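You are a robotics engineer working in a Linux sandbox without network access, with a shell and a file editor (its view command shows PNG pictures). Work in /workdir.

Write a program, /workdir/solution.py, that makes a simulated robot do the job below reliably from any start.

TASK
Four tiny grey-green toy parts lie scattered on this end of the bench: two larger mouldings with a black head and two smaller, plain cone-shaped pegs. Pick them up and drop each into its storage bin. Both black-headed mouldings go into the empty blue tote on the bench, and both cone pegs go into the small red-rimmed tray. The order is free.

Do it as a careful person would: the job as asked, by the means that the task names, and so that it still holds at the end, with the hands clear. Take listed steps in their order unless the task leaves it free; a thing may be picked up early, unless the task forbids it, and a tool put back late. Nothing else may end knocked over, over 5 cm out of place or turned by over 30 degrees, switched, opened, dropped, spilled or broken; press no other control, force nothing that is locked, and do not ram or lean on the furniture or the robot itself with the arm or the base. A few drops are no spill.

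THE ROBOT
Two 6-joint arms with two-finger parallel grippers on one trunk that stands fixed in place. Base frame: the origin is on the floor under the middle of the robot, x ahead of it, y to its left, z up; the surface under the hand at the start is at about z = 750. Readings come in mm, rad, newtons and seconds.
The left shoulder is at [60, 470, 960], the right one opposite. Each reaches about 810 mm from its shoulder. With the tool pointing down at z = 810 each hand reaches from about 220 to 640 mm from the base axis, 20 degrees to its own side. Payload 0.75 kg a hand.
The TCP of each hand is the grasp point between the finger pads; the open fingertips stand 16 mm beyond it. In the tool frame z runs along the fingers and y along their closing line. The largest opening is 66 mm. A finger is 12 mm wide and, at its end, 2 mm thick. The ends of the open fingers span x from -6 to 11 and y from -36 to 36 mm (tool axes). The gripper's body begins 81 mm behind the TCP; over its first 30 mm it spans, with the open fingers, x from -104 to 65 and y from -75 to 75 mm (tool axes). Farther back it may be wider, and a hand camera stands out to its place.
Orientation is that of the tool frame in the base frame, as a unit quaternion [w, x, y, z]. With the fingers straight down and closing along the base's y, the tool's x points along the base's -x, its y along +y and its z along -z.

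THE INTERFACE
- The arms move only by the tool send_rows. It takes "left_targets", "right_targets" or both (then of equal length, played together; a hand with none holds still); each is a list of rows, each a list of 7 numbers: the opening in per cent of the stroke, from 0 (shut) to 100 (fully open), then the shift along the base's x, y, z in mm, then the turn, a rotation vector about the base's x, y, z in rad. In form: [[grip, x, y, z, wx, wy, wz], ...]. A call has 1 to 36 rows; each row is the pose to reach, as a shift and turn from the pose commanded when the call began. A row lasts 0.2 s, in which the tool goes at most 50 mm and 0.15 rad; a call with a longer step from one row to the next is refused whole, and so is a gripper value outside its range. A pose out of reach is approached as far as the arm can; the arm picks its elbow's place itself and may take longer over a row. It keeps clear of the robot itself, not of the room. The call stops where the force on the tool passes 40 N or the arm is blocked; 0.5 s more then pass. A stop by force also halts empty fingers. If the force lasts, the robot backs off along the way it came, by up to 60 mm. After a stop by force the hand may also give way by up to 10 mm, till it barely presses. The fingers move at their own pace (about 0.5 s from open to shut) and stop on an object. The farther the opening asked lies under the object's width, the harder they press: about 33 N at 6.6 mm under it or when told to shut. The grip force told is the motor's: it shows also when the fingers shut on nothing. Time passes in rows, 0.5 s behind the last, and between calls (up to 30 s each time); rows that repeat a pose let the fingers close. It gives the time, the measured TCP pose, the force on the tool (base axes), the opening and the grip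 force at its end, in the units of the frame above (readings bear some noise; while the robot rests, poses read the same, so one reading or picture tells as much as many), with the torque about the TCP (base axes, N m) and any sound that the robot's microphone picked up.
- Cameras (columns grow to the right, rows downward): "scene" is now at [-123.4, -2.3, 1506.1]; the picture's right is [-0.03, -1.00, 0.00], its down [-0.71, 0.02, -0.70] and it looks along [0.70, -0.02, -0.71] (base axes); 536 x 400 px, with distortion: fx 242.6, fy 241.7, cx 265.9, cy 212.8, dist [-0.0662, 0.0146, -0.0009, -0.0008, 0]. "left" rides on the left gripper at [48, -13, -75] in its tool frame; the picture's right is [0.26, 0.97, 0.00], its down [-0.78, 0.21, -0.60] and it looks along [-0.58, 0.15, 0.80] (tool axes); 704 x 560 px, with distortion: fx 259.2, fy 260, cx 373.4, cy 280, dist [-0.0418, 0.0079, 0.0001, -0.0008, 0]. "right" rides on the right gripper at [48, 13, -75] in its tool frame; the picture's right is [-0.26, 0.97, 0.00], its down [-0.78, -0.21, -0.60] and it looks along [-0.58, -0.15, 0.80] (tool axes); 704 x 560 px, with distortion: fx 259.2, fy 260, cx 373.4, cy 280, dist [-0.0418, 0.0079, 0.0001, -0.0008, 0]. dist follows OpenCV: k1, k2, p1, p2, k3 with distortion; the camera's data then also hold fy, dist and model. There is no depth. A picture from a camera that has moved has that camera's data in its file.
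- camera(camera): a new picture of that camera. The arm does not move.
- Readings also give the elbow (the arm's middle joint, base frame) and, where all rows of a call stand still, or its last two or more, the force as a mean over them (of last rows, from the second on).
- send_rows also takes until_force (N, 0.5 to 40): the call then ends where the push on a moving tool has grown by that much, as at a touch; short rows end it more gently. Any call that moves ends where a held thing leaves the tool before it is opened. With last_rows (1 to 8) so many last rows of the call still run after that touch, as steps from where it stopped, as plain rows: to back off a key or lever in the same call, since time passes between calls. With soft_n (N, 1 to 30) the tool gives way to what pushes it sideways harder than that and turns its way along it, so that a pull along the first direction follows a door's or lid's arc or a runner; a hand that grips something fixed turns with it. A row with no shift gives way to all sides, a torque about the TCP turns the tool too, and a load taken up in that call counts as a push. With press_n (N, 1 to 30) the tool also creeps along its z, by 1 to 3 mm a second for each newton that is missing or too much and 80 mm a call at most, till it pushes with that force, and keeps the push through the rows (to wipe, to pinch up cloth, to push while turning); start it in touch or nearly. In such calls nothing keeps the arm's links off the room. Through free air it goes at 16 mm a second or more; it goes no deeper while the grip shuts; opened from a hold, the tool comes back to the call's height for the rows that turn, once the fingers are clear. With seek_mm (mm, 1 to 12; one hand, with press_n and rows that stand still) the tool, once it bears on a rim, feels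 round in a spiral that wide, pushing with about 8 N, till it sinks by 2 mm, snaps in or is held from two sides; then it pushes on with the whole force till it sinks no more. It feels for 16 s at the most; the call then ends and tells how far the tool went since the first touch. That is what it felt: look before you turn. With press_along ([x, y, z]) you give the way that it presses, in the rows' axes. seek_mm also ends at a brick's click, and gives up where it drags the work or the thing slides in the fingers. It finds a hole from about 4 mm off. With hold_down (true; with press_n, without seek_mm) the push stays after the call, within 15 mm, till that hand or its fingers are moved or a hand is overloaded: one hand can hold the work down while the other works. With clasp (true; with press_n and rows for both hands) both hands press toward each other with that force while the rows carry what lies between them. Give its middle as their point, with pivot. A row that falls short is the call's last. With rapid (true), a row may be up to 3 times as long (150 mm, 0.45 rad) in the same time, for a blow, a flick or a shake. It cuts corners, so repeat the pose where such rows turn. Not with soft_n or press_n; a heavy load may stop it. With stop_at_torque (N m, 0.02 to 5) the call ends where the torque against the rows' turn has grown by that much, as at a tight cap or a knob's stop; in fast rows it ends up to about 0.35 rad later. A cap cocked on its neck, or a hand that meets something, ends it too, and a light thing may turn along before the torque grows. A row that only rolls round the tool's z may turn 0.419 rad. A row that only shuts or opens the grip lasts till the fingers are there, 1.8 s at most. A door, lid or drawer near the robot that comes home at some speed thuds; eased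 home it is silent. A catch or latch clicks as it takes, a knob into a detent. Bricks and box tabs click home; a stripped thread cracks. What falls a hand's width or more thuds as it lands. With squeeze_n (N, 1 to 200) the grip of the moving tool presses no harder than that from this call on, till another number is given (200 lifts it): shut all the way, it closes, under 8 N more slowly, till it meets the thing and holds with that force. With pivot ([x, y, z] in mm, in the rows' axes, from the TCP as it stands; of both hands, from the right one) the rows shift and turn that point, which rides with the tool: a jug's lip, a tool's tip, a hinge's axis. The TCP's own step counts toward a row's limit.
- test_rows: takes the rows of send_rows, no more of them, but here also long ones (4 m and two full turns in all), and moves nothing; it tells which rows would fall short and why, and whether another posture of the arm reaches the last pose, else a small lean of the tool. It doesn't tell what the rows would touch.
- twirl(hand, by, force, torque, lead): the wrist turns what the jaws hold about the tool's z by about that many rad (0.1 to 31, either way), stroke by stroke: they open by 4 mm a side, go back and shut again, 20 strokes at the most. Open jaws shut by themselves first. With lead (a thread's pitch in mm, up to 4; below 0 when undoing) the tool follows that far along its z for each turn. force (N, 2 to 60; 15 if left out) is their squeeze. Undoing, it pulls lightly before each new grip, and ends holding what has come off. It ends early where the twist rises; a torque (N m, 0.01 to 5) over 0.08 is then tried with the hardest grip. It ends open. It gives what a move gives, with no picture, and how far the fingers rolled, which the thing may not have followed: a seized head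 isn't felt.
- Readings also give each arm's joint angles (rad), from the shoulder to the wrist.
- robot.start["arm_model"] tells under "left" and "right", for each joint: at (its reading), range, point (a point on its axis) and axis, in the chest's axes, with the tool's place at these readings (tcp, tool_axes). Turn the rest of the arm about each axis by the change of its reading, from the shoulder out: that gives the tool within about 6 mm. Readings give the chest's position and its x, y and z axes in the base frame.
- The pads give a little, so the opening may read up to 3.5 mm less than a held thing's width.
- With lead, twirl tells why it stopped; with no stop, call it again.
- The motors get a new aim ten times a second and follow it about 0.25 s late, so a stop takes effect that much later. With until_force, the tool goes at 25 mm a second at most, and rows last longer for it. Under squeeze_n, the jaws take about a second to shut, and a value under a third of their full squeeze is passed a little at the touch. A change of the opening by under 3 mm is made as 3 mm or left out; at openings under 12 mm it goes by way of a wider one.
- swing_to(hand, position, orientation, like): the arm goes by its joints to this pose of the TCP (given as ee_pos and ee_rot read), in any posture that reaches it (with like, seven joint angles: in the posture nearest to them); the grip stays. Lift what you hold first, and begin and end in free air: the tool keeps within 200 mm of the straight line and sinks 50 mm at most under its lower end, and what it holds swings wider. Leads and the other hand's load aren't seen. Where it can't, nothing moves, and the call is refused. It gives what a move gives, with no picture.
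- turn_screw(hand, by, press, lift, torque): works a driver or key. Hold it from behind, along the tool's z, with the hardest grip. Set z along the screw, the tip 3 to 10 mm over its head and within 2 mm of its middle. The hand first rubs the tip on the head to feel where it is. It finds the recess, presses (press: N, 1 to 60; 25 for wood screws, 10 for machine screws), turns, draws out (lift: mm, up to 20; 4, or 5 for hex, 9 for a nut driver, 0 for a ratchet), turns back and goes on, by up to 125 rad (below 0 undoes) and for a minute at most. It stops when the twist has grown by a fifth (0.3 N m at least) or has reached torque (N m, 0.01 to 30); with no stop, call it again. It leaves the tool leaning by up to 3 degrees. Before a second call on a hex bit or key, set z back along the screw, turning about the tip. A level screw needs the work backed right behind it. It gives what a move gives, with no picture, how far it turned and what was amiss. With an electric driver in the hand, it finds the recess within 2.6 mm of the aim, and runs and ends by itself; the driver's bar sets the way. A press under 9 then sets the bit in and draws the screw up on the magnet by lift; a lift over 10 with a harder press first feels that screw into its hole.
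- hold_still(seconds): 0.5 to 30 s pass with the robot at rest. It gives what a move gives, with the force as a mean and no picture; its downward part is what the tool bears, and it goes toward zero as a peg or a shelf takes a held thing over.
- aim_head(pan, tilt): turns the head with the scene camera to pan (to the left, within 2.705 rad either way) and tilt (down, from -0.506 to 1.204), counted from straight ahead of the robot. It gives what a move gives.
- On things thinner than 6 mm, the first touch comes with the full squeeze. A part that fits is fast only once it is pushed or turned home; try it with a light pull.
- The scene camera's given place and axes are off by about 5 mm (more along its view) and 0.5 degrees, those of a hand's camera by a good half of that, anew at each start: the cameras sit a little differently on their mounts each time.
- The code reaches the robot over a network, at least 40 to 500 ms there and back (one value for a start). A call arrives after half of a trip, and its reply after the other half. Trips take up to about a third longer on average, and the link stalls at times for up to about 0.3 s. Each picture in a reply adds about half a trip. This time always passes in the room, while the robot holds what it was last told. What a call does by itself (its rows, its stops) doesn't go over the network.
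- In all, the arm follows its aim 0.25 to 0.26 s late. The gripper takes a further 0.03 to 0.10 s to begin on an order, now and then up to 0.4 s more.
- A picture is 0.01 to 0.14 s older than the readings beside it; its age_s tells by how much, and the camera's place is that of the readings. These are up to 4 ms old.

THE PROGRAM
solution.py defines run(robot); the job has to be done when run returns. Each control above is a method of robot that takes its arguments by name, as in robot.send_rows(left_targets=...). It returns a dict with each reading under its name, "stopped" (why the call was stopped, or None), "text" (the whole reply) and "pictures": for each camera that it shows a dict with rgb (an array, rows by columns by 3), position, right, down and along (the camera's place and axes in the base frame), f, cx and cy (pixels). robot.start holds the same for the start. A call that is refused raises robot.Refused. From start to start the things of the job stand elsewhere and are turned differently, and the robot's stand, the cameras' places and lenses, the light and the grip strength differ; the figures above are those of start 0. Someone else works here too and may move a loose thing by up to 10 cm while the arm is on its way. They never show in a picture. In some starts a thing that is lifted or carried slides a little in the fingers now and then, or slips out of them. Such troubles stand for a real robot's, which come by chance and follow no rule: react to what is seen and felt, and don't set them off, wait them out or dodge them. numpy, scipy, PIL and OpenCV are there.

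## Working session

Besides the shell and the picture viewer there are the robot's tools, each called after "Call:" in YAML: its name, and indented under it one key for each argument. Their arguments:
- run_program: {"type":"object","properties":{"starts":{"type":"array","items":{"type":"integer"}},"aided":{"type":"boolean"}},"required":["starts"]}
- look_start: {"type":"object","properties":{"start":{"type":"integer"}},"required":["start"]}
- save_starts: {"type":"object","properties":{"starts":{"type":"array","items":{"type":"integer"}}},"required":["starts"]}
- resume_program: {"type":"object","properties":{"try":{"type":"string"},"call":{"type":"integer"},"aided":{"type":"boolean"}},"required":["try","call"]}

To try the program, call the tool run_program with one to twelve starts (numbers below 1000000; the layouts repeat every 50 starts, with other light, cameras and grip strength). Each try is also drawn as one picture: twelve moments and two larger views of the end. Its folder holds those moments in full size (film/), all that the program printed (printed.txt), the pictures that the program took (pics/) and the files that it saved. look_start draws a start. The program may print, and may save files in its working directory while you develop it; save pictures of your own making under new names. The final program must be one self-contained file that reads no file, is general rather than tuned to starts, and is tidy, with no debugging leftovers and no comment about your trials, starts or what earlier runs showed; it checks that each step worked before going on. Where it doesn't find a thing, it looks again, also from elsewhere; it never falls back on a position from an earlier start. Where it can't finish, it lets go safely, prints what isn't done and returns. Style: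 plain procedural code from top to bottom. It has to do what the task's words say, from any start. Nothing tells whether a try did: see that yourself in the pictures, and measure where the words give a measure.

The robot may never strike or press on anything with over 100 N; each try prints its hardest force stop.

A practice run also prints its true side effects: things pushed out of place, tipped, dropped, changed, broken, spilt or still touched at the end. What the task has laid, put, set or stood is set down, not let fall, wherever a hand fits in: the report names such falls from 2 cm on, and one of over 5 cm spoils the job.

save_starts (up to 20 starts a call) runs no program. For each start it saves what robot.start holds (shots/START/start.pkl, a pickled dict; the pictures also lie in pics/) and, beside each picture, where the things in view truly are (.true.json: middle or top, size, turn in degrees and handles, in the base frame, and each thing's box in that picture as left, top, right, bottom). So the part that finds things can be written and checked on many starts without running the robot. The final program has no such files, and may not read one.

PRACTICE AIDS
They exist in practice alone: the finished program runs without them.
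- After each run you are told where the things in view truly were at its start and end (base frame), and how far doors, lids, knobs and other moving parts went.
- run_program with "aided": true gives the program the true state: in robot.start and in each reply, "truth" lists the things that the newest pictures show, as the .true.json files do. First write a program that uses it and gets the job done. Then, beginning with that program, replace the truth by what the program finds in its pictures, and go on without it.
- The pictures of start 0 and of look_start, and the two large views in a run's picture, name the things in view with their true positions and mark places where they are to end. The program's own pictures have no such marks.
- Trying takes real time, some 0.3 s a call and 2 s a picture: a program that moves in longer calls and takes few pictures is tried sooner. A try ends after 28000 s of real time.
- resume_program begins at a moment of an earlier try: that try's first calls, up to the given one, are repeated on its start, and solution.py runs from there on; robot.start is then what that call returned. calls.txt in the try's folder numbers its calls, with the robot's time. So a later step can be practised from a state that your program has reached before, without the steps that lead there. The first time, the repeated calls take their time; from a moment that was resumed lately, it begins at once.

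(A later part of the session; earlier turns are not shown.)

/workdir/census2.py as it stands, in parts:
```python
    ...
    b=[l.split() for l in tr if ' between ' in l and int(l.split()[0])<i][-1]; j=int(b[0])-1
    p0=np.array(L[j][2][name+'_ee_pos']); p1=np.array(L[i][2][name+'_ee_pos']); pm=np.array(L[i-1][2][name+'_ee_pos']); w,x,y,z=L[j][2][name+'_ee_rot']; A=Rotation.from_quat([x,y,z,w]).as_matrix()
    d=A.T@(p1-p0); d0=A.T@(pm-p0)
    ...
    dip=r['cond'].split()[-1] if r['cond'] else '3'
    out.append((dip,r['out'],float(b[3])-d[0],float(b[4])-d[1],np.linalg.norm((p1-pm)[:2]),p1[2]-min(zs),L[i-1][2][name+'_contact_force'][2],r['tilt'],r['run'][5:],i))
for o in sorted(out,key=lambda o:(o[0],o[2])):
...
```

```bash
cd /workdir && sed -i "s/pm=np.array(L\[i-1\]\[2\]\[name+'_ee_pos'\])/im=i-1 if L[i-1][0]=='send_rows' else i-2; pm=np.array(L[im][2][name+'_ee_pos'])/; s/L\[i-1\]\[2\]\[name+'_contact_force'\]/L[im][2][name+'_contact_force']/" census2.py && python3 census2.py runs/016* runs/018* runs/024*
```

```text
dip 0 overturned across  -2.5 along   0.6 slide 1.6 lift 0.1 Fz  0.9 tilt 98 016_start17 687
dip 0 upright    across  -2.1 along  -0.2 slide 0.9 lift 0.2 Fz  1.3 tilt 180 016_start4 613
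dip 0 overturned across  -1.5 along  -2.1 slide 2.7 lift 0.1 Fz  1.5 tilt 104 016_start17 364
dip 0 overturned across  -1.4 along   0.1 slide 2.1 lift 0.1 Fz -0.7 tilt 100 016_start17 256
dip 0 overturned across  -1.2 along   1.4 slide 1.4 lift 0.1 Fz  2.3 tilt 116 016_start4 1022
dip 0 overturned across  -1.1 along  -0.4 slide 1.2 lift 0.0 Fz -0.7 tilt 113 016_start4 155
dip 0 overturned across  -0.6 along   0.2 slide 0.5 lift 0.1 Fz  0.9 tilt 112 016_start4 50
dip 0 overturned across  -0.5 along   1.1 slide 1.3 lift 0.0 Fz  0.5 tilt 103 016_start4 314
dip 0 overturned across  -0.5 along  -0.6 slide 0.3 lift 0.1 Fz -1.0 tilt 108 016_start17 783
dip 0 overturned across  -0.3 along  -1.3 slide 2.0 lift 0.0 Fz  0.9 tilt 117 016_start4 892
dip 0 overturned across  -0.3 along   0.3 slide 0.5 lift 0.2 Fz -1.3 tilt 102 016_start4 1120
dip 0 upright    across  -0.0 along   0.2 slide 0.9 lift 0.2 Fz  0.1 tilt 180 016_start4 762
dip 0 overturned across   0.1 along  -1.0 slide 1.6 lift 0.1 Fz -0.3 tilt 107 016_start17 47
dip 0 jump       across   1.3 along  -0.2 slide 0.6 lift 0.0 Fz  0.9 tilt 78 016_start4 284
dip 0 overturned across   1.5 along  -1.3 slide 1.4 lift 0.3 Fz  0.5 tilt 99 016_start4 1282
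dip 2 other      across  -2.6 along   1.5 slide 0.9 lift 0.2 Fz  0.6 tilt 82 016_start17 818
dip 2 overturned across  -2.2 along   0.2 slide 2.6 lift -0.4 Fz  1.7 tilt 104 016_start4 1187
dip 2 overturned across  -0.6 along  -0.7 slide 1.2 lift 0.3 Fz  0.2 tilt 105 016_start4 925
dip 2 other      across  -0.5 along  -0.7 slide 0.9 lift 0.1 Fz  0.7 tilt 77 016_start4 1156
dip 2 upright    across  -0.3 along  -0.6 slide 1.1 lift 0.1 Fz  0.5 tilt 180 016_start4 187
dip 2 overturned across  -0.0 along  -0.2 slide 0.1 lift 0.1 Fz  1.0 tilt 103 016_start4 826
dip 3 upright    across  -4.1 along  -1.1 slide 1.5 lift -0.1 Fz -0.8 tilt 180 018_start117 143
dip 3 other      across  -3.5 along  -2.8 slide 1.9 lift 0.5 Fz -3.7 tilt 82 018_start117 1115
dip 3 overturned across  -3.4 along   2.0 slide 0.3 lift 0.1 Fz -0.5 tilt 105 024_start66 429
dip 3 other      across  -2.1 along  -1.2 slide 0.3 lift -0.1 Fz  1.6 tilt 82 018_start4 248
dip 3 overturned across  -1.7 along   0.3 slide 1.6 lift -0.1 Fz  0.2 tilt 104 024_start75 323
dip 3 other      across  -1.7 along   1.0 slide 2.4 lift 1.8 Fz -1.4 tilt 82 018_start4 1267
dip 3 overturned across  -1.5 along   1.3 slide 2.3 lift 0.1 Fz -1.3 tilt 112 018_start117 504
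dip 3 tunnel     across  -1.4 along   3.7 slide 1.3 lift 0.1 Fz  1.7 tilt 90 024_start66 705
dip 3 upright    across  -1.4 along   2.7 slide 1.4 lift -0.2 Fz  1.3 tilt 180 018_start117 665
dip 3 upright    across  -1.3 along  -2.3 slide 0.9 lift 0.1 Fz  0.1 tilt 180 024_start75 425
dip 3 upright    across  -1.3 along  -0.3 slide 0.5 lift 0.1 Fz -0.6 tilt 180 018_start4 145
dip 3 overturned across  -1.1 along  -0.8 slide 0.2 lift 0.1 Fz -0.4 tilt 96 018_start117 334
dip 3 overturned across  -0.6 along   0.8 slide 0.2 lift 0.0 Fz  0.6 tilt 103 018_start117 59
dip 3 other      across  -0.5 along   0.2 slide 0.7 lift 0.4 Fz -0.7 tilt 136 024_start66 388
dip 4 other      across  -1.5 along  -0.1 slide 1.7 lift 1.6 Fz  0.2 tilt 82 016_start4 705
dip 4 other      across   0.1 along   1.6 slide 1.7 lift 0.5 Fz  0.5 tilt 78 016_start4 956
dip 5 tunnel     across  -2.7 along  -0.8 slide 0.8 lift 0.4 Fz -0.6 tilt 90 018_start117 877
dip 5 other      across  -2.5 along   3.2 slide 0.8 lift 1.3 Fz -1.4 tilt 81 018_start4 851
0 held 5 across [-2.2 -1.7 -1.5 -0.9  0.9] 
    slide [1.1 2.1] lift [-0.1  0.1  0.3]
2 held 11 across [-1.4 -1.4 -1.1 -1.  -1.  -0.9 -0.7 -0.7 -0.   0.   0.4] 
    slide [0.5 2.1] lift [-0.1  0.2  0.5]
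3 held 27 across [-4.3 -4.1 -3.5 -3.4 -3.3 -3.1 -3.  -2.6 -2.5 -2.5 -2.4 -2.4 -2.3 -2.1 -1.7 -1.6 -1.5 -1.2 -1.1 -1.  -0.7 -0.7 -0.5 -0.3  0.3  0.9  1.3] 
    slide [1.2 2.4] lift [0.  0.2 0.4]
4 held 18 across [-2.5 -2.5 -2.2 -2.1 -1.6 -1.4 -1.3 -1.  -1.  -0.9 -0.7 -0.6 -0.6 -0.5 -0.5 -0.5 -0.1  0.7] 
    slide [1.  2.2] lift [-0.   0.3  0.9]
5 held 26 across [-4.7 -4.6 -4.4 -3.6 -3.3 -3.2 -3.2 -2.9 -2.9 -2.5 -2.5 -2.2 -2.1 -2.1 -2.1 -1.7 -1.5 -1.1 -0.7 -0.3 -0.2 -0.   0.5  0.8  1.   1.1] 
    slide [1.  2.6] lift [0.1 0.2 0.4]
```

```bash
cd /workdir && for r in 016_start4 016_start17 018_start4 018_start117; do python3 cl4.py runs/$r | grep "tilt 82" | python3 -c "
import sys,re,collections
C=collections.defaultdict(lambda:[0,0,[]])
for l in sys.stdin:
    c=re.search(r'\[2 (\d)\]',l).group(1); ws=[float(x) for x in re.findall(r'\d+/(\d+\.\d)',l)]; f=float(re.search(r' f (\S+)',l).group(1))
    if f>0.8 and 12.3<ws[0]<14:
        C[c][0]+=1
        if ws[-1]<12.3: C[c][1]+=1; C[c][2].append(len(ws))
print('$r',dict(sorted(C.items())))"; done
```

```text
016_start4 {'0': [8, 0, []], '2': [8, 0, []], '4': [9, 2, [2, 3]]}
016_start17 {'0': [8, 0, []], '2': [5, 0, []], '4': [6, 0, []]}
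018_start4 {'3': [14, 0, []], '5': [14, 4, [3, 3, 3, 2]]}
018_start117 {'3': [12, 0, []], '5': [12, 1, [5]]}
```

```bash
cd /workdir && ls && wc -l main.py && sed -n 1,330p main.py
```

```text
R.pkl
an1.py
an10.py
an2.py
an3.py
an4.py
an5.py
an6.py
an7.py
an8.py
an9.py
b_0.pkl
b_4.pkl
bins0.py
bins1.py
brief.py
census.py
census2.py
cl2.py
cl3.py
cl4.py
cl5.py
closeup.py
closings.py
col.py
core.py
crops.py
det0.py
dr.py
ds.py
exp1.py
exp10.py
exp11.py
exp12.py
exp2.py
exp3.py
exp4.py
exp5.py
exp6.py
exp7.py
exp8.py
exp9.py
final.py
full.py
kin.py
lib.py
m.txt
main.py
main_v11.py
main_v12.py
main_v13.py
moved.py
mv2.py
p.txt
patches.pkl
patches2.pkl
pics
rec.py
rec2.py
replay.py
runs
s_a.pkl
s_b.pkl
shape0.py
sheet.py
shots
solution.py
start0
summ.py
summ.txt
t1.py
t10.py
t11.py
t12.py
t13.py
t14.py
t15.py
t16.py
t2.py
t3.py
t4.py
t5.py
t6.py
t7.py
t8.py
t9.py
tips.py
tr.py
v.png
v2.png
994 main.py
"""Puts the two black-headed mouldings into the blue tote and the two cone pegs into the red-rimmed tray.

Lengths are in mm. A hand's pose is the place of the middle of its fingertips and its axes, in the base frame.
"""
from itertools import product
from types import SimpleNamespace

import cv2
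import numpy as np
from scipy.optimize import least_squares
from scipy.spatial.transform import Rotation

# The bench
MAT_Z = 753.0
PART_Z = 756.5
BIN_FLOOR_Z = 756.0
BINS_AREA = (530, 50), (230, 420)  # middle and half size of the stretch of bench that is searched for the bins
RELEASE_GAP = 6.0
EACH_KIND = 2
ROUNDS = 9

# The robot; points of the hand are in its tool frame
STROKE = 66.0
GRIP_OPENING = 28.0
OVERLAP = 1.8
EDGE_WIDTH = 4.4
HOLD_N = 2
OPEN_N = 7
ARM_LENGTH = 606.0
WRIST_REACH = 555.0
TRUNK_FRONT = 136.0
TIP = np.array([3.5, 0.0, 15.5])
TIP_CORNER = np.array([8.5, 0.0, 15.5])
WRIST = np.array([0.0, 0.0, -200.0])
DOWN = np.diag([-1.0, 1.0, -1.0])
FINGER = np.array([(-56, -28, 28, 25), (-10, -12, 14, 10), (15.5, -2.5, 9, 2.5)])  # z, least x, most x, thickness

# The ways a part can rest. It consists of convex pieces, each the hull of discs (x, y, height, radius).
# Its width between the fingers and the cost of that grip go by the twist from its x to the closing line.
# The hand tips along with its x by dip; leaning it further costs lean_cost a degree.
SHAPES = [
    SimpleNamespace(  # flat, x toward the head
        kind="moulding", dip=0, lean_cost=0.05, twists=[0, 15, 30, 42, 55, 65, 78, 90],
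        widths=[16.6, 16.2, 15.4, 15, 14, 13.4, 12.6, 12.4], costs=[1, 1.6, 5, 12, 6, 2.5, 0.6, 0],
        pieces=[[(x, y, height, r) for x, y, r in ((-4.8, 0, 3.7), (-0.9, 2.8, 3.3), (-0.9, -2.8, 3.3))
                 for height in (0.4, 4.4)], [(4.9, 0, 3.6, 2.8), (4.9, 0, 6.5, 2.8)]]),
    SimpleNamespace(  # lying, x toward the pin
        kind="peg", dip=3, lean_cost=0.25, twists=[0, 10, 25, 45, 90],
        widths=[13.1, 13.3, 13.3, 12, 11], costs=[0, 2, 10, 25, 25],
        pieces=[[(-5.8, 4.6, 2.6, 0.9), (-5.8, -4.6, 2.6, 0.9), (-5.5, 0, 6, 0.9), (-6.2, 0, 0.6, 0.9),
                 (1.7, 1.5, 1.9, 0.9), (1.7, -1.5, 1.9, 0.9)], [(1.7, 0, 1.9, 0.9), (5.6, 0, 1.6, 0.9)]]),
    SimpleNamespace(  # standing on its oval base, x across the flat sides
        kind="peg", dip=0, lean_cost=0.15, twists=[0, 10, 25, 90], widths=[5.1, 5.1, 6, 10], costs=[0, 1, 12, 25],
        pieces=[[(0, 3.2, 0.5, 1.8), (0, -3.2, 0.5, 1.8), (0, 1.1, 0.6, 2.8), (0, -1.1, 0.6, 2.8), (0, 0, 9.4, 1.6)],
                [(0, 0, 9.4, 0.9), (0, 0, 12.9, 0.9)]]),
]
FAINT_SCORE, FAIR_SCORE, CLEAR_SCORE = 0.6, 0.8, 0.88  # likeness to a shape: is still there, is a part, gives its place
PATCH_MM = 0.25
PATCH_GRID = np.dstack(np.meshgrid(*[np.arange(-64, 65) * PATCH_MM] * 2))
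PATCH_RADIUS = np.linalg.norm(PATCH_GRID, axis=-1)
CIRCLE = np.c_[np.cos(np.arange(12) * np.pi / 6), np.sin(np.arange(12) * np.pi / 6)]


class Setback(Exception):
    """A step did not work out."""


# ---------------------------------------------------------------- poses and motion

def turn(vector):
    return Rotation.from_rotvec(vector).as_matrix()


def turn_between(axes, goal):
    return Rotation.from_matrix(goal @ axes.T).as_rotvec()


def angle_between(axes, goal):
    return np.linalg.norm(turn_between(axes, goal))


def attitude(yaw, lean=0.0):
    """Tool axes with the fingers down, tipped forward by lean and then turned by yaw (degrees)."""
    return turn([0, 0, np.radians(yaw)]) @ turn([0, -np.radians(lean), 0]) @ DOWN


def drawn_back(tip, axes, height):
    """Where the fingertips are once the hand has risen by this height along its own length."""
    return tip + axes[:, 2] * height / axes[2, 2]


def distance(a, b):
    return np.linalg.norm(np.subtract(a, b), axis=-1)


def read_pose(reading, name):
    w, x, y, z = reading[name + "_ee_rot"]
    return np.array(reading[name + "_ee_pos"], float), Rotation.from_quat([x, y, z, w]).as_matrix()


def camera_axes(picture):
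    return Rotation.from_matrix(np.array([picture["right"], picture["down"], picture["along"]]).T).as_matrix()


def new_arm(robot, name, side):
    picture = robot.start["pictures"][name]
    place, axes = read_pose(robot.start, name)
    model = robot.start["arm_model"][name]
    chest = np.array(robot.start["chest position"])
    return SimpleNamespace(
        robot=robot, name=name, side=side, model=model, chest=chest, shoulder=chest + model["point"][1],
        reading=robot.start, opening=STROKE, squeeze=OPEN_N, parked=False, cast=(0, 0), offsets=np.zeros(6), tracks=[],
        mount_place=axes.T @ (picture["position"] - place), mount_axes=axes.T @ camera_axes(picture),
        mount_shift=np.zeros(3), mount_known=False, last_grip=None)


def other_arm(job, arm):
    return next(other for other in job.arms if other is not arm)


def joint_lines(arm):
    """A point on each joint's axis and its direction, in the base frame."""
    lines, axes, origin = [], np.eye(3), arm.chest
    for at, point, axis, angle in zip(arm.model["at"], np.array(arm.model["point"]), np.array(arm.model["axis"]),
                                      arm.reading[arm.name + "_joint angles"]):
        if axis.any():
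            lines.append([origin + axes @ point, axes @ axis])
            step = turn(axis * (angle - at))
            origin, axes = origin + axes @ (point - step @ point), axes @ step
    return np.array(lines)


def pose_error(lines, offsets):
    """The rigid motion (turn, shift) from a read pose to the true one, given the joints' offsets."""
    axes, shift = np.eye(3), np.zeros(3)
    for j in reversed(range(6)):
        point, step = lines[..., j, 0, :], turn(lines[..., j, 1, :] * offsets[j])
        axes, shift = step @ axes, point + (step @ (shift - point)[..., None])[..., 0]
    return axes, shift


def tip_pose(arm):
    place, axes = read_pose(arm.reading, arm.name)
    error, shift = pose_error(joint_lines(arm), arm.offsets)
    return error @ (place + axes @ TIP) + shift, error @ axes


def row_to(arm, tip, axes):
    """The shift and turn that take the hand from where it is to this pose."""
    place, now = read_pose(arm.reading, arm.name)
    error, shift = pose_error(joint_lines(arm), arm.offsets)
    axes, tip = error.T @ axes, error.T @ (tip - shift)
    return np.r_[tip - axes @ TIP - place, turn_between(now, axes)]


def targets(arm, rows):
    return {arm.name + "_targets": [[100 * arm.opening / STROKE, *map(float, row)] for row in rows]}


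def send(arm, rows):
    arm.parked = False
    arm.reading = arm.robot.send_rows(**targets(arm, rows), squeeze_n=arm.squeeze)
    if arm.reading["stopped"]:
        raise Setback(arm.reading["stopped"])


def move(arm, tip, axes, step=25.0):
    row = row_to(arm, tip, axes)
    count = int(np.clip(np.ceil(max(np.linalg.norm(row[:3]) / step, np.linalg.norm(row[3:]) / 0.1)), 1, 34))
    send(arm, [row * min(1, i / count) for i in range(1, count + 3)])


def reach(arm, tip, axes, step=25.0):
    """Moves to a pose, and again where friction has left the hand short of it."""
    for _ in range(4):
        move(arm, tip, axes, step)
        miss = distance(tip_pose(arm)[0], tip)
        if miss < 9:
            return
    if miss > 20:
        raise Setback(f"the {arm.name} hand stays {miss:.0f} mm short of its aim")


def set_opening(arm, opening, squeeze=OPEN_N):
    arm.opening, arm.squeeze = opening, squeeze
    send(arm, np.zeros((3, 6)))


def ease_up(arm, step):
    send(arm, [[0, 0, step, 0, 0, 0]] * 3)


def grip_width(arm):
    return arm.reading[arm.name + "_grip_width"]


def push_down(arm):
    return arm.reading.get(arm.name + "_mean force", arm.reading[arm.name + "_contact_force"])[2]


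# ---------------------------------------------------------------- pictures

def take_view(camera):
    """A picture as logarithms of its colours, freed of the cast that the grey bench last showed in this camera."""
    picture = camera.robot.camera(camera=camera.name)["pictures"][camera.name]
    red, green, blue = cv2.split(np.log(cv2.GaussianBlur(picture["rgb"].astype(np.float32), (0, 0), 0.6) + 12))
    grey = (green > np.log(80)) & (green < np.log(240)) & (abs(red - green) < 0.25) & (abs(blue - green) < 0.3)
    if grey.sum() > 40000:
        camera.cast = np.median((red - green)[grey]), np.median((blue - green)[grey])
    return SimpleNamespace(
        red=red - camera.cast[0], green=green, blue=blue - camera.cast[1], clear=np.ones(green.shape, bool),
        lens=np.array([[picture["f"], 0, picture["cx"]], [0, picture["fy"], picture["cy"]], [0, 0, 1]]),
        dist=np.array(picture["dist"], float), place=np.array(picture["position"], float), axes=camera_axes(picture))


def look(arm):
    """A picture from the hand's camera, with its corrected pose and a mask of what the fingers leave clear."""
    view = take_view(arm)
    view.lines, view.width = joint_lines(arm), grip_width(arm)
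    view.read_axes = view.axes @ arm.mount_axes.T
    view.read_place = view.place - view.read_axes @ arm.mount_place
    correct_view(arm, view)
    clear = np.uint8(view.clear)
    for side in (-1, 1):
        pixels = project_tool(view, finger_points(view.width, side, FINGER[:, 0]))
        end = pixels[-4:].mean(0)
        outline = np.vstack([pixels, end + 4 * (pixels[:-4] - end)]).clip(-9000, 9000)
        cv2.fillConvexPoly(clear, cv2.convexHull(np.int32(outline)), 0)
    view.clear = cv2.erode(clear, np.ones((3, 3)), borderValue=0) > 0
    return view


def correct_view(arm, view):
    error, shift = pose_error(view.lines, arm.offsets)
    view.tool_place, view.tool_axes = error @ view.read_place + shift, error @ view.read_axes
    view.place = view.tool_place + view.tool_axes @ (arm.mount_place + arm.mount_shift)
    view.axes = view.tool_axes @ arm.mount_axes
    return view


def project(view, points):
    local = (np.reshape(points, (-1, 3)) - view.place) @ view.axes
    x, y = (local[:, :2] / np.maximum(local[:, 2:], 1e-3)).T
    k1, k2, p1, p2, k3 = view.dist
    r = x * x + y * y
    gain = 1 + r * (k1 + r * (k2 + r * k3))
    bent = np.c_[x * gain + 2 * p1 * x * y + p2 * (r + 2 * x * x), y * gain + p1 * (r + 2 * y * y) + 2 * p2 * x * y]
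    return bent * np.diag(view.lens)[:2] + view.lens[:2, 2]


def project_tool(view, points):
    return project(view, view.tool_place + np.reshape(points, (-1, 3)) @ view.tool_axes.T)


def rays_of(view, pixels):
    flat = cv2.undistortPoints(np.reshape(pixels, (-1, 1, 2)).astype(float), view.lens, view.dist)[:, 0]
    return np.c_[flat, np.ones(len(flat))]


def on_plane(view, rays, z):
    rays = rays @ view.axes.T
    return view.place[:2] + rays[..., :2] * (z - view.place[2]) / np.minimum(rays[..., 2:], -1e-6)


def top_views(view, images, centre):
    """The images as seen from straight above, in a square round this place at the parts' height."""
    pixels = project(view, np.dstack([centre + PATCH_GRID, np.full_like(PATCH_RADIUS, PART_Z)]))
    pixels = np.float32(pixels.reshape(PATCH_GRID.shape).clip(-9000, 9000))
    return [cv2.remap(np.float32(image), pixels, None, cv2.INTER_LINEAR) for image in images]


# ---------------------------------------------------------------- calibration

def calibrate_mount(arm, views):
    """Finds the open fingertips in the pictures and shifts the camera's mount to match."""
    view = correct_view(arm, views[-1])
    light = np.mean([np.exp(np.max([v.red, v.green, v.blue], 0)) for v in views], 0)
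    corners = np.array([TIP_CORNER + [0, side * view.width / 2, 0] for side in (-1, 1)])
    found = []
    for corner in corners:
        pixel, shank = project_tool(view, [corner, [0, corner[1], -15]])
        left, top = np.round(pixel).astype(int) - 28
        window = cv2.resize(light[top:top + 57, left:left + 57], None, fx=4, fy=4, interpolation=cv2.INTER_CUBIC)
        dark, bright = np.percentile(window, [5, 70])
        finger = cv2.morphologyEx(np.uint8(window < 0.55 * dark + 0.45 * bright), cv2.MORPH_OPEN, np.ones((5, 5)))
        count, labels, stats, _ = cv2.connectedComponentsWithStats(finger)
        if count < 2:
            return
        points = (np.argwhere(labels == 1 + stats[1:, 4].argmax())[:, ::-1] + 0.5) / 4 - 0.5 + [left, top]
        found.append(points[(points @ (pixel - shank)).argmax()])
    fit = least_squares(lambda shift: (project_tool(view, corners - shift) - found).ravel(), np.zeros(3))
    dbg("mount", arm.name, fit.x, fit.fun)
    if np.linalg.norm(fit.fun) < 2.5 and np.abs(fit.x).max() < 10:
        arm.mount_shift, arm.mount_known = fit.x, True


def calibrate_joints(arm):
    """Fits the joints' offsets so that all sightings of a part that lay still meet at one place on the mat."""
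    tracks = [track for track in arm.tracks if len(track) > 1][-12:]
    if not tracks:
        return
    sightings = [s for track in tracks for s in track]
    owner = np.repeat(np.arange(len(tracks)), [len(track) for track in tracks])
    lines = np.array([s.view.lines for s in sightings])
    origins = np.array([s.view.read_place + s.view.read_axes @ (arm.mount_place + arm.mount_shift) for s in sightings])
    rays = np.array([s.view.read_axes @ arm.mount_axes @ s.ray for s in sightings])
    spread = np.radians([1.0, 0.8, 0.8, 3.0, 2.0, 3.0])

    def misfit(x):
        error, shift = pose_error(lines, x * spread)
        origin, ray = (error @ origins[..., None])[..., 0] + shift, (error @ rays[..., None])[..., 0]
        depth = (PART_Z - origin[:, 2]) / ray[:, 2]
        spots = origin[:, :2] + ray[:, :2] * depth[:, None]
        weights = 1 / (0.8 + 0.004 * depth / -ray[:, 2])
        means = np.array([np.average(spots[owner == k], 0, weights[owner == k] ** 2) for k in range(len(tracks))])
        return np.r_[((spots - means[owner]) * weights[:, None]).ravel(), x]

    fit = least_squares(misfit, arm.offsets / spread, loss="soft_l1")
    arm.offsets = fit.x * spread
    dbg("joints", arm.name, np.degrees(arm.offsets).round(1), len(sightings), fit.fun[:-6].std().round(2))


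# ---------------------------------------------------------------- finding the parts

def part_patch(view, centre):
    """A top view that is 0 on grey or blue ground and about 0.2 on a part; None if the place is partly hidden."""
    cyan, blue, clear = top_views(view, (view.green - view.red, view.blue - view.green, view.clear), centre)
    if clear[PATCH_RADIUS < 8].mean() < 0.9:
        return None
    ground = (PATCH_RADIUS > 11) & (clear > 0.5)
```

```bash
cd /workdir && sed -n 330,680p main.py
```

```text
    ground = (PATCH_RADIUS > 11) & (clear > 0.5)
    more_cyan, more_blue = cyan - np.median(cyan[ground]), blue - np.median(blue[ground])
    patch = -more_blue / 4 if np.median(blue[ground]) > 0.35 else more_cyan - np.maximum(more_blue, 0)
    return np.float32(patch.clip(0, 0.22) * (clear > 0.5))


def silhouette(shape, heading, slope):
    image = np.zeros((97, 97), np.uint8)
    axes = turn([0, 0, np.radians(heading)])[:2, :2]
    for piece in shape.pieces:
        points = np.vstack([axes @ [x, y] + slope * (MAT_Z + h - PART_Z) + r * CIRCLE for x, y, h, r in piece])
        cv2.fillConvexPoly(image, cv2.convexHull(np.int32(8 * (points / PATCH_MM + 48))), 255, cv2.LINE_AA, 3)
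    return np.float32(image)


def match_shape(view, patch, centre, shape):
    """The score, heading and place of the best fit of this shape's silhouette to a top view."""
    way = np.r_[centre, PART_Z] - view.place
    blur = 1.3 * np.linalg.norm(way) / view.lens[0, 0] / PATCH_MM
    fits = []
    for heading in range(0, 360, 5):
        template = cv2.GaussianBlur(silhouette(shape, heading, way[:2] / -way[2]), (0, 0), blur)
        scores = cv2.matchTemplate(patch, template, cv2.TM_CCOEFF_NORMED)
        _, score, _, at = cv2.minMaxLoc(scores)
        xy = centre + (np.array(at) - len(scores) // 2) * PATCH_MM
        fits.append(SimpleNamespace(shape=shape, score=score, heading=heading, xy=xy))
    return best_fit(fits)


def best_fit(fits, kind=None):
    return max((fit for fit in fits if kind in (None, fit.shape.kind)), key=lambda fit: fit.score)


def sighting_at(view, centre, neighbour=None):
    """How well each shape fits what lies at this place; a neighbour's side of the picture is left out.

    The moulding_lead is above 0 for a moulding and below for a peg.
    """
    patch = part_patch(view, centre)
    if patch is None or np.percentile(patch[PATCH_RADIUS < 8], 85) < 0.07:
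        return SimpleNamespace(score=0)
    if neighbour is not None:
        patch[distance(centre + PATCH_GRID, neighbour) < PATCH_RADIUS] = 0
    fits = [match_shape(view, patch, centre, shape) for shape in SHAPES]
    best = best_fit(fits)
    dbg("   blob", best.xy, "d %.0f" % distance(np.r_[centre, PART_Z], view.place), *["%s %.2f %d" % (k, f.score, f.heading) for k, f in zip("mps", fits)], "" if neighbour is None else "half")
    ray = (np.r_[best.xy, PART_Z] - view.place) @ view.axes
    return SimpleNamespace(
        view=view, xy=best.xy, ray=ray / np.linalg.norm(ray), range=np.linalg.norm(ray), score=best.score,
        fits=fits, moulding_lead=best_fit(fits, "moulding").score - best_fit(fits, "peg").score)


def pair_at(view, spots):
    """Sightings of two parts that lie side by side on these spots, or none."""
    if len(spots) < 20:
        return []
    spread = spots - spots.mean(0)
    side = spread @ np.linalg.svd(spread, full_matrices=False)[2][0] > 0
    one, other = spots[side].mean(0), spots[~side].mean(0)
    pair = [sighting_at(view, one, other), sighting_at(view, other, one)]
    return pair if min(s.score for s in pair) > CLEAR_SCORE and distance(pair[0].xy, pair[1].xy) > 9 else []


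def find_parts(view, least_score=FAIR_SCORE):
    """Sightings of all parts that lie in full view."""
    cyan, blue = view.green - view.red, view.blue - view.green
    teal = (cyan - np.maximum(blue, 0) > 0.08) & (blue < 0.4) & (view.green > np.log(34)) & view.clear
    _, _, stats, centres = cv2.connectedComponentsWithStats(np.uint8(teal))
    sightings = []
    for k in np.argsort(-stats[1:, 4])[:40] + 1:
        centre = on_plane(view, rays_of(view, centres[k]), PART_Z)[0]
        if stats[k, 4] < 10 or centre[0] < TRUNK_FRONT or any(distance(centre, s.xy) < 10 for s in sightings):
            continue
        if distance(centre, view.place[:2]) > 1.4 * max(view.place[2] - PART_Z, 95):
            continue
        found = [sighting_at(view, centre)]
        if 0.5 < found[0].score < CLEAR_SCORE:
            spots = on_plane(view, rays_of(view, np.argwhere(teal)[:, ::-1]), PART_Z)
            found = pair_at(view, spots[distance(spots, centre) < 26]) or found
        sightings += [s for s in found if s.score > least_score and all(distance(s.xy, t.xy) > 5 for t in sightings)]
    return sightings


def spot_of(arm, sighting):
    return on_plane(correct_view(arm, sighting.view), sighting.ray, PART_Z)


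# ---------------------------------------------------------------- finding the bins

def new_bins():
    """Each kind's bin. Its foot lies back under its rim; its sections (z, half sizes) outline what is blue or red."""
    tote = SimpleNamespace(name="tote", half=np.array([100, 155]), rim=822, wall=22, undercut=14, band=None, pose=None,
                           sections=np.array([(821, 100, 155), (808, 100, 155), (794, 95, 152), (780, 92, 152),
                                              (766, 89, 152), (753, 86, 155)]))
    tray = SimpleNamespace(name="tray", half=np.array([55, 100]), rim=776, wall=10, undercut=6, band=3, pose=None,
                           sections=np.array([(775, 52, 97), (770, 53, 98)]))
    return {"moulding": tote, "peg": tray}


def outside(xy, pose, half):
    """Distance from a rectangle with round corners, negative inside it."""
    c, s = np.cos(pose[2]), np.sin(pose[2])
    q = np.abs((xy - pose[:2]) @ [[c, -s], [s, c]]) - half + 13
    return np.linalg.norm(np.maximum(q, 0), axis=-1) + np.minimum(q.max(-1), 0) - 13


def in_bin(box, xy):
    return outside(xy, box.pose, box.half) < -box.undercut - 1


def bin_pixels(box, view):
    """1 where a pixel has the bin's colour, -1 where it surely has not, else 0."""
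    red, green, blue = view.red, view.green, view.blue
    if box.name == "tote":
        coloured, plain = (blue - red > 0.55) & (blue - green > 0.3) & (blue > np.log(55)), blue - red < 0.4
    else:
        coloured = (red - green > 0.18) & (red - blue > 0.12) & (green - blue < 0.4 * (red - green)) & (red > np.log(60))
        plain = red - green < 0.08
    return (1 * coloured - (plain & (green > np.log(75)))) * view.clear


def fit_bin(box, views, stride=3):
    """Moves the bin's pose to where its outline explains the pictures; tells whether it was seen."""
    spots, signs = [], []
    for view in views:
        sign = bin_pixels(box, view)[::stride, ::stride]
        rays = rays_of(view, np.argwhere(np.ones(sign.shape))[:, ::-1] * stride)
        spot = np.array([on_plane(view, rays, z) for z in box.sections[:, 0]])
        near = (sign.ravel() != 0) & (outside(spot[0], box.pose, box.half) < 125)
        spots.append(spot[:, near])
        signs.append(sign.ravel()[near])
    spots, signs = np.concatenate(spots, 1), np.concatenate(signs)
    if (signs > 0).sum() < 50:
        return False

    def misses(pose, every=1):
        gap = outside(spots[:, ::every], pose, box.sections[:, None, 1:])
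        gap = (gap if box.band is None else abs(gap) - box.band).min(0)
        return np.maximum(gap * signs[::every], 0)

    def refine(start):
        pose = least_squares(lambda pose: np.r_[4 * np.sqrt(np.log1p((misses(pose) / 4) ** 2)),
                                                (pose - start) * [2, 2, 500]], start, x_scale=[1, 1, 0.01], xtol=1e-4).x
        return pose, (misses(pose) > 6).sum() / (signs > 0).sum()

    old = box.pose
    pose, wrong = refine(old)
    if wrong > 0.06 or distance(pose[:2], old[:2]) > 25:
        every = 1 + len(signs) // 2500
        shift = min(product(range(-120, 121, 12), range(-120, 121, 12), [0]), key=lambda shift: (
            np.log1p((misses(old + shift, every) / 10) ** 2).sum() + 0.1 * np.linalg.norm(shift)))
        pose, wrong = min((pose, wrong), refine(old + shift), key=lambda fit: fit[1])
    dbg("   bin", box.name, pose * [1, 1, 57.3], "from", old * [1, 1, 57.3], "wrong %.2f n %d" % (wrong, (signs > 0).sum()))
    if wrong < 0.2:
        box.pose = pose
    return wrong < 0.2


def find_bin(box, view):
    """Fits the bin afresh, starting from the middle of all that has its colour on the bench."""
    spots = on_plane(view, rays_of(view, np.argwhere(np.ones(view.clear.shape))[:, ::-1]), box.rim - 10)
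    coloured = (bin_pixels(box, view).ravel() > 0) & (abs(spots - BINS_AREA[0]) < BINS_AREA[1]).all(1)
    if not coloured.any():
        return False
    box.pose = np.r_[np.median(spots[coloured], 0), 0]
    return fit_bin(box, [view], 1)


# ---------------------------------------------------------------- room and reach

def finger_points(opening, side, levels):
    sections = np.array([np.interp(levels, FINGER[:, 0], column) for column in FINGER.T[1:]]).T
    return np.array([(x, side * (opening / 2 + y), z) for z, (least, most, thick) in zip(levels, sections)
                     for x in (least, most) for y in (0, thick)])


def hand_points(tips, axes, opening=GRIP_OPENING):
    """Points on the fingers, the gripper's body, its rail and the camera, for each of these poses."""
    fingers = [finger_points(opening, side, np.linspace(15.5, -81, 13)) for side in (-1, 1)]
    body = list(product(np.linspace(-104, 65, 11), np.linspace(-75, 75, 9), [-81]))
    others = [(0, -100, -120), (0, 100, -120), *product([64], [-35, 0, 35], [-62])]
    return np.asarray(tips)[..., None, :] + (np.vstack([*fingers, body, others]) - TIP) @ np.swapaxes(axes, -1, -2)


def from_wall(box, xy, z):
    """The level distance from the bin's wall at this height."""
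    from_rim = outside(xy, box.pose, box.half)
    return np.maximum(from_rim + np.interp(z, [MAT_Z, box.rim - 14], [box.undercut, 0]), -from_rim - box.wall)


def room_for(job, tips, axes, parts=()):
    """The least gap between the hand and the bins, the trunk or these parts, for each pose."""
    points = hand_points(tips, axes)
    xy, z = points[..., :2], points[..., 2]
    gaps = [xy[..., 0] - TRUNK_FRONT]
    gaps += [np.maximum(from_wall(box, xy, z), z - box.rim) for box in job.bins.values()]
    gaps += [np.maximum(distance(xy, part.xy) - 4, z - MAT_Z) for part in parts]
    return np.min(gaps, 0).min(-1)


def wrist_from_shoulder(arm, tips, axes):
    return tips + axes @ (WRIST - TIP) - arm.shoulder


def stretch(arm, tips, axes):
    """How far the wrist lies beyond its easy reach."""
    return np.linalg.norm(wrist_from_shoulder(arm, tips, axes), axis=-1) - WRIST_REACH


def wrist_bend(arm, tips, axes):
    """By how many degrees the hand points down more steeply than the forearm; a straight wrist cannot steer."""
    wrist = wrist_from_shoulder(arm, tips, axes)
    span, level = np.linalg.norm(wrist, axis=-1), np.linalg.norm(wrist[:, :2], axis=-1)
    forearm = np.arccos(np.minimum(span / ARM_LENGTH, 1)) - np.arctan2(wrist[:, 2], level)
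    return np.degrees(np.arctan2(-axes[:, 2, 2], (axes[:, :2, 2] * wrist[:, :2]).sum(1) / level) - forearm)


def best_poses(job, arm, tips, axes, costs, parts, least_room):
    """The poses that the arm reaches with enough room for the hand, best first."""
    tips, axes = np.array(tips), np.array(axes)
    room, over, bend = room_for(job, tips, axes, parts), stretch(arm, tips, axes), wrist_bend(arm, tips, axes)
    costs = (costs + np.interp(room, [-3, 5, 10, 20], [60, 8, 3, 0]) + np.interp(over, [-25, 0, 25], [0, 1, 5])
             + np.interp(bend, [5, 12, 22], [10, 3, 0]))
    return [SimpleNamespace(tip=tips[k], axes=axes[k], cost=costs[k], room=room[k])
            for k in np.argsort(costs) if room[k] > least_room and over[k] < 25 and bend[k] > 5]


def first_in_reach(arm, poses):
    for pose in poses[:40:2]:
        rows = [row_to(arm, pose.tip + [0, 0, rise], pose.axes) for rise in (100, 0)]
        if "would fall short" not in arm.robot.test_rows(**targets(arm, rows))["text"]:
            return pose
    raise Setback(f"the {arm.name} hand has no clear way there")


def grips(job, arm, part):
    """The ways for this arm to grip the part; one that has failed before costs more."""
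    now, fit, middle = tip_pose(arm)[1], best_fit(part.fits, part.kind), -27 * arm.side
    shape = fit.shape
    dip = turn(turn([0, 0, np.radians(fit.heading)]) @ [0, np.radians(shape.dip), 0])
    tips, axes, costs = [], [], []
    for twist, lean in product(range(-90, 90, 5), (0, 8, 15, 22, 30, 36, -10, -20)):
        yaw = middle + (fit.heading + twist - middle) % 180 - 90
        if abs(yaw - middle) < 88:
            ahead = turn([0, 0, np.radians(yaw)])[:2, 0] * 7 * np.sin(np.radians(lean))
            tips.append(np.r_[part.xy + ahead, MAT_Z])
            axes.append(dip @ attitude(yaw, lean))
            failures = sum(angle_between(failed, axes[-1]) < 0.25 for failed in part.failed_axes)
            costs.append(np.interp(abs(twist), shape.twists, shape.costs) + shape.lean_cost * max(lean, -1.5 * lean)
                         + 0.2 * angle_between(now, axes[-1]) + 1.5 * failures)
    return best_poses(job, arm, tips, axes, np.array(costs), [p for p in job.parts if p is not part], -3)


def releases(job, arm, part, spots, middle, heights):
    """The ways to let the part go at one of these spots: best low, near the middle and the hand, apart from others."""
    here, others = tip_pose(arm)[0], [p for p in job.parts if p is not part]
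    spot_costs = [0.015 * distance(spot, middle) + 0.06 * min(distance(spot, here[:2]), 60)
                  + 0.1 * sum(max(50 - distance(spot, p.xy), 0) for p in others) for spot in spots]
    outward = np.degrees(np.arctan2(*(middle - arm.shoulder[:2])[::-1]))
    tips, axes, costs = [], [], []
    for swing, lean in product((0, -18, 18, -36, 36), (0, 8, 16, 24, 32, 38)):
        pose = attitude(outward + swing, lean)
        for (spot, cost), z in product(zip(spots, spot_costs), heights):
            tips.append(np.r_[spot, z])
            axes.append(pose)
            costs.append(cost + 0.03 * lean + 0.005 * abs(swing) + np.interp(z - heights[0], [0, 20, 40], [0, 3, 12]))
    return best_poses(job, arm, tips, axes, np.array(costs), others, 5)


def bin_releases(job, arm, part):
    box = job.bins[part.kind]
    steps = np.array(list(product(np.linspace(-1, 1, 5), np.linspace(-1, 1, 8)))) * (box.half - box.wall - 32)
    spots = box.pose[:2] + steps @ turn([0, 0, box.pose[2]])[:2, :2].T
    return releases(job, arm, part, spots, box.pose[:2], BIN_FLOOR_Z + np.array([0, 8, 16, 24, 36]))


def handover_releases(job, arm, part):
    """The ways to set the part down in front of the bins, where the other arm reaches it."""
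    middle = np.array([front_of_bins(job) - 110, 0])
    spots = [spot for spot in middle + list(product(range(-40, 41, 20), range(-150, 151, 25)))
             if stretch(other_arm(job, arm), np.r_[spot, MAT_Z], attitude(0)) < -15]
    return releases(job, arm, part, spots, middle, [MAT_Z]) if spots else []


def front_of_bins(job):
    return min(box.pose[0] - box.half[0] for box in job.bins.values())


def travel(job, arm, tip, axes):
    """Goes up as far as the bins on the way require, across, and down to the pose."""
    here, now = tip_pose(arm)
    shares = np.linspace(0, 1, 25)[:, None]
    points = hand_points((here + shares * (tip - here)) * [1, 1, 0], turn(shares * turn_between(now, axes)) @ now, STROKE)
    tops = [np.where(from_wall(box, points[..., :2], box.rim) < 20, box.rim, MAT_Z) for box in job.bins.values()]
    safe_z = (np.max(tops, 0) - points[..., 2]).max() + 35
    if here[2] < safe_z - 5:
        reach(arm, drawn_back(here, now, safe_z - here[2]), now, 12)
    reach(arm, np.r_[tip[:2], max(tip[2], safe_z)], axes)
    if tip[2] < safe_z - 5:
        move(arm, tip, axes, 12)


def park(arm):
    """Lifts the hand clear of everything and takes it to its own side."""
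    if not arm.parked:
        here, now = tip_pose(arm)
        if here[2] < 880:
            reach(arm, drawn_back(here, now, 890 - here[2]), now)
        arm.opening = STROKE
        reach(arm, np.array([280, 340 * arm.side, 960]), attitude(0))
        arm.parked = True


# ---------------------------------------------------------------- taking stock

def overviews(job):
    """Pictures of the bench from the head, turned this way and that, and then from each raised hand."""
    yield take_view(job.head)
    for pan, tilt in ((0.3, 0.7), (-0.3, 0.7), (0.0, 0.8)):
        job.robot.aim_head(pan=pan, tilt=tilt)
        yield take_view(job.head)
    for arm in job.arms:
        reach(arm, np.array([500, 60 + 170 * arm.side, 1000]), attitude(0, 35))
        view = look(arm)
        park(arm)
        yield view


def find_bins(job):
    missing = job.bins.values()
    for view in overviews(job):
        missing = [box for box in missing if not find_bin(box, view)]
        if not missing:
            return
    raise Setback(f"the {missing[0].name} is not in sight")


def bin_on_side(job, side):
    return max(job.bins.values(), key=lambda box: box.pose[1] * side)


def viewpoints(job, arm, wide):
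    """Poses from which to see this arm's half of the bench and into the bin on it."""
    x, y, _ = bin_on_side(job, arm.side).pose
    front = max(front_of_bins(job), 370)
    poses = [(front - 100, y, 960, 0, 0), (front - 60, y - 50, 900, 30, 0), (front - 100, y + 40, 870, -30, 0),
             (x - 10, y, 950, 0, 12)]
    if wide:
        poses += [(x + 60, y + 30 * arm.side, 960, 0, 30), (x, y - 140 * arm.side, 930, -30 * arm.side, 15),
                  (front - 20, y - 150 * arm.side, 900, 0, 0), (front - 130, y + 110 * arm.side, 930, 0, 0)]
    for *tip, yaw, lean in poses:
```

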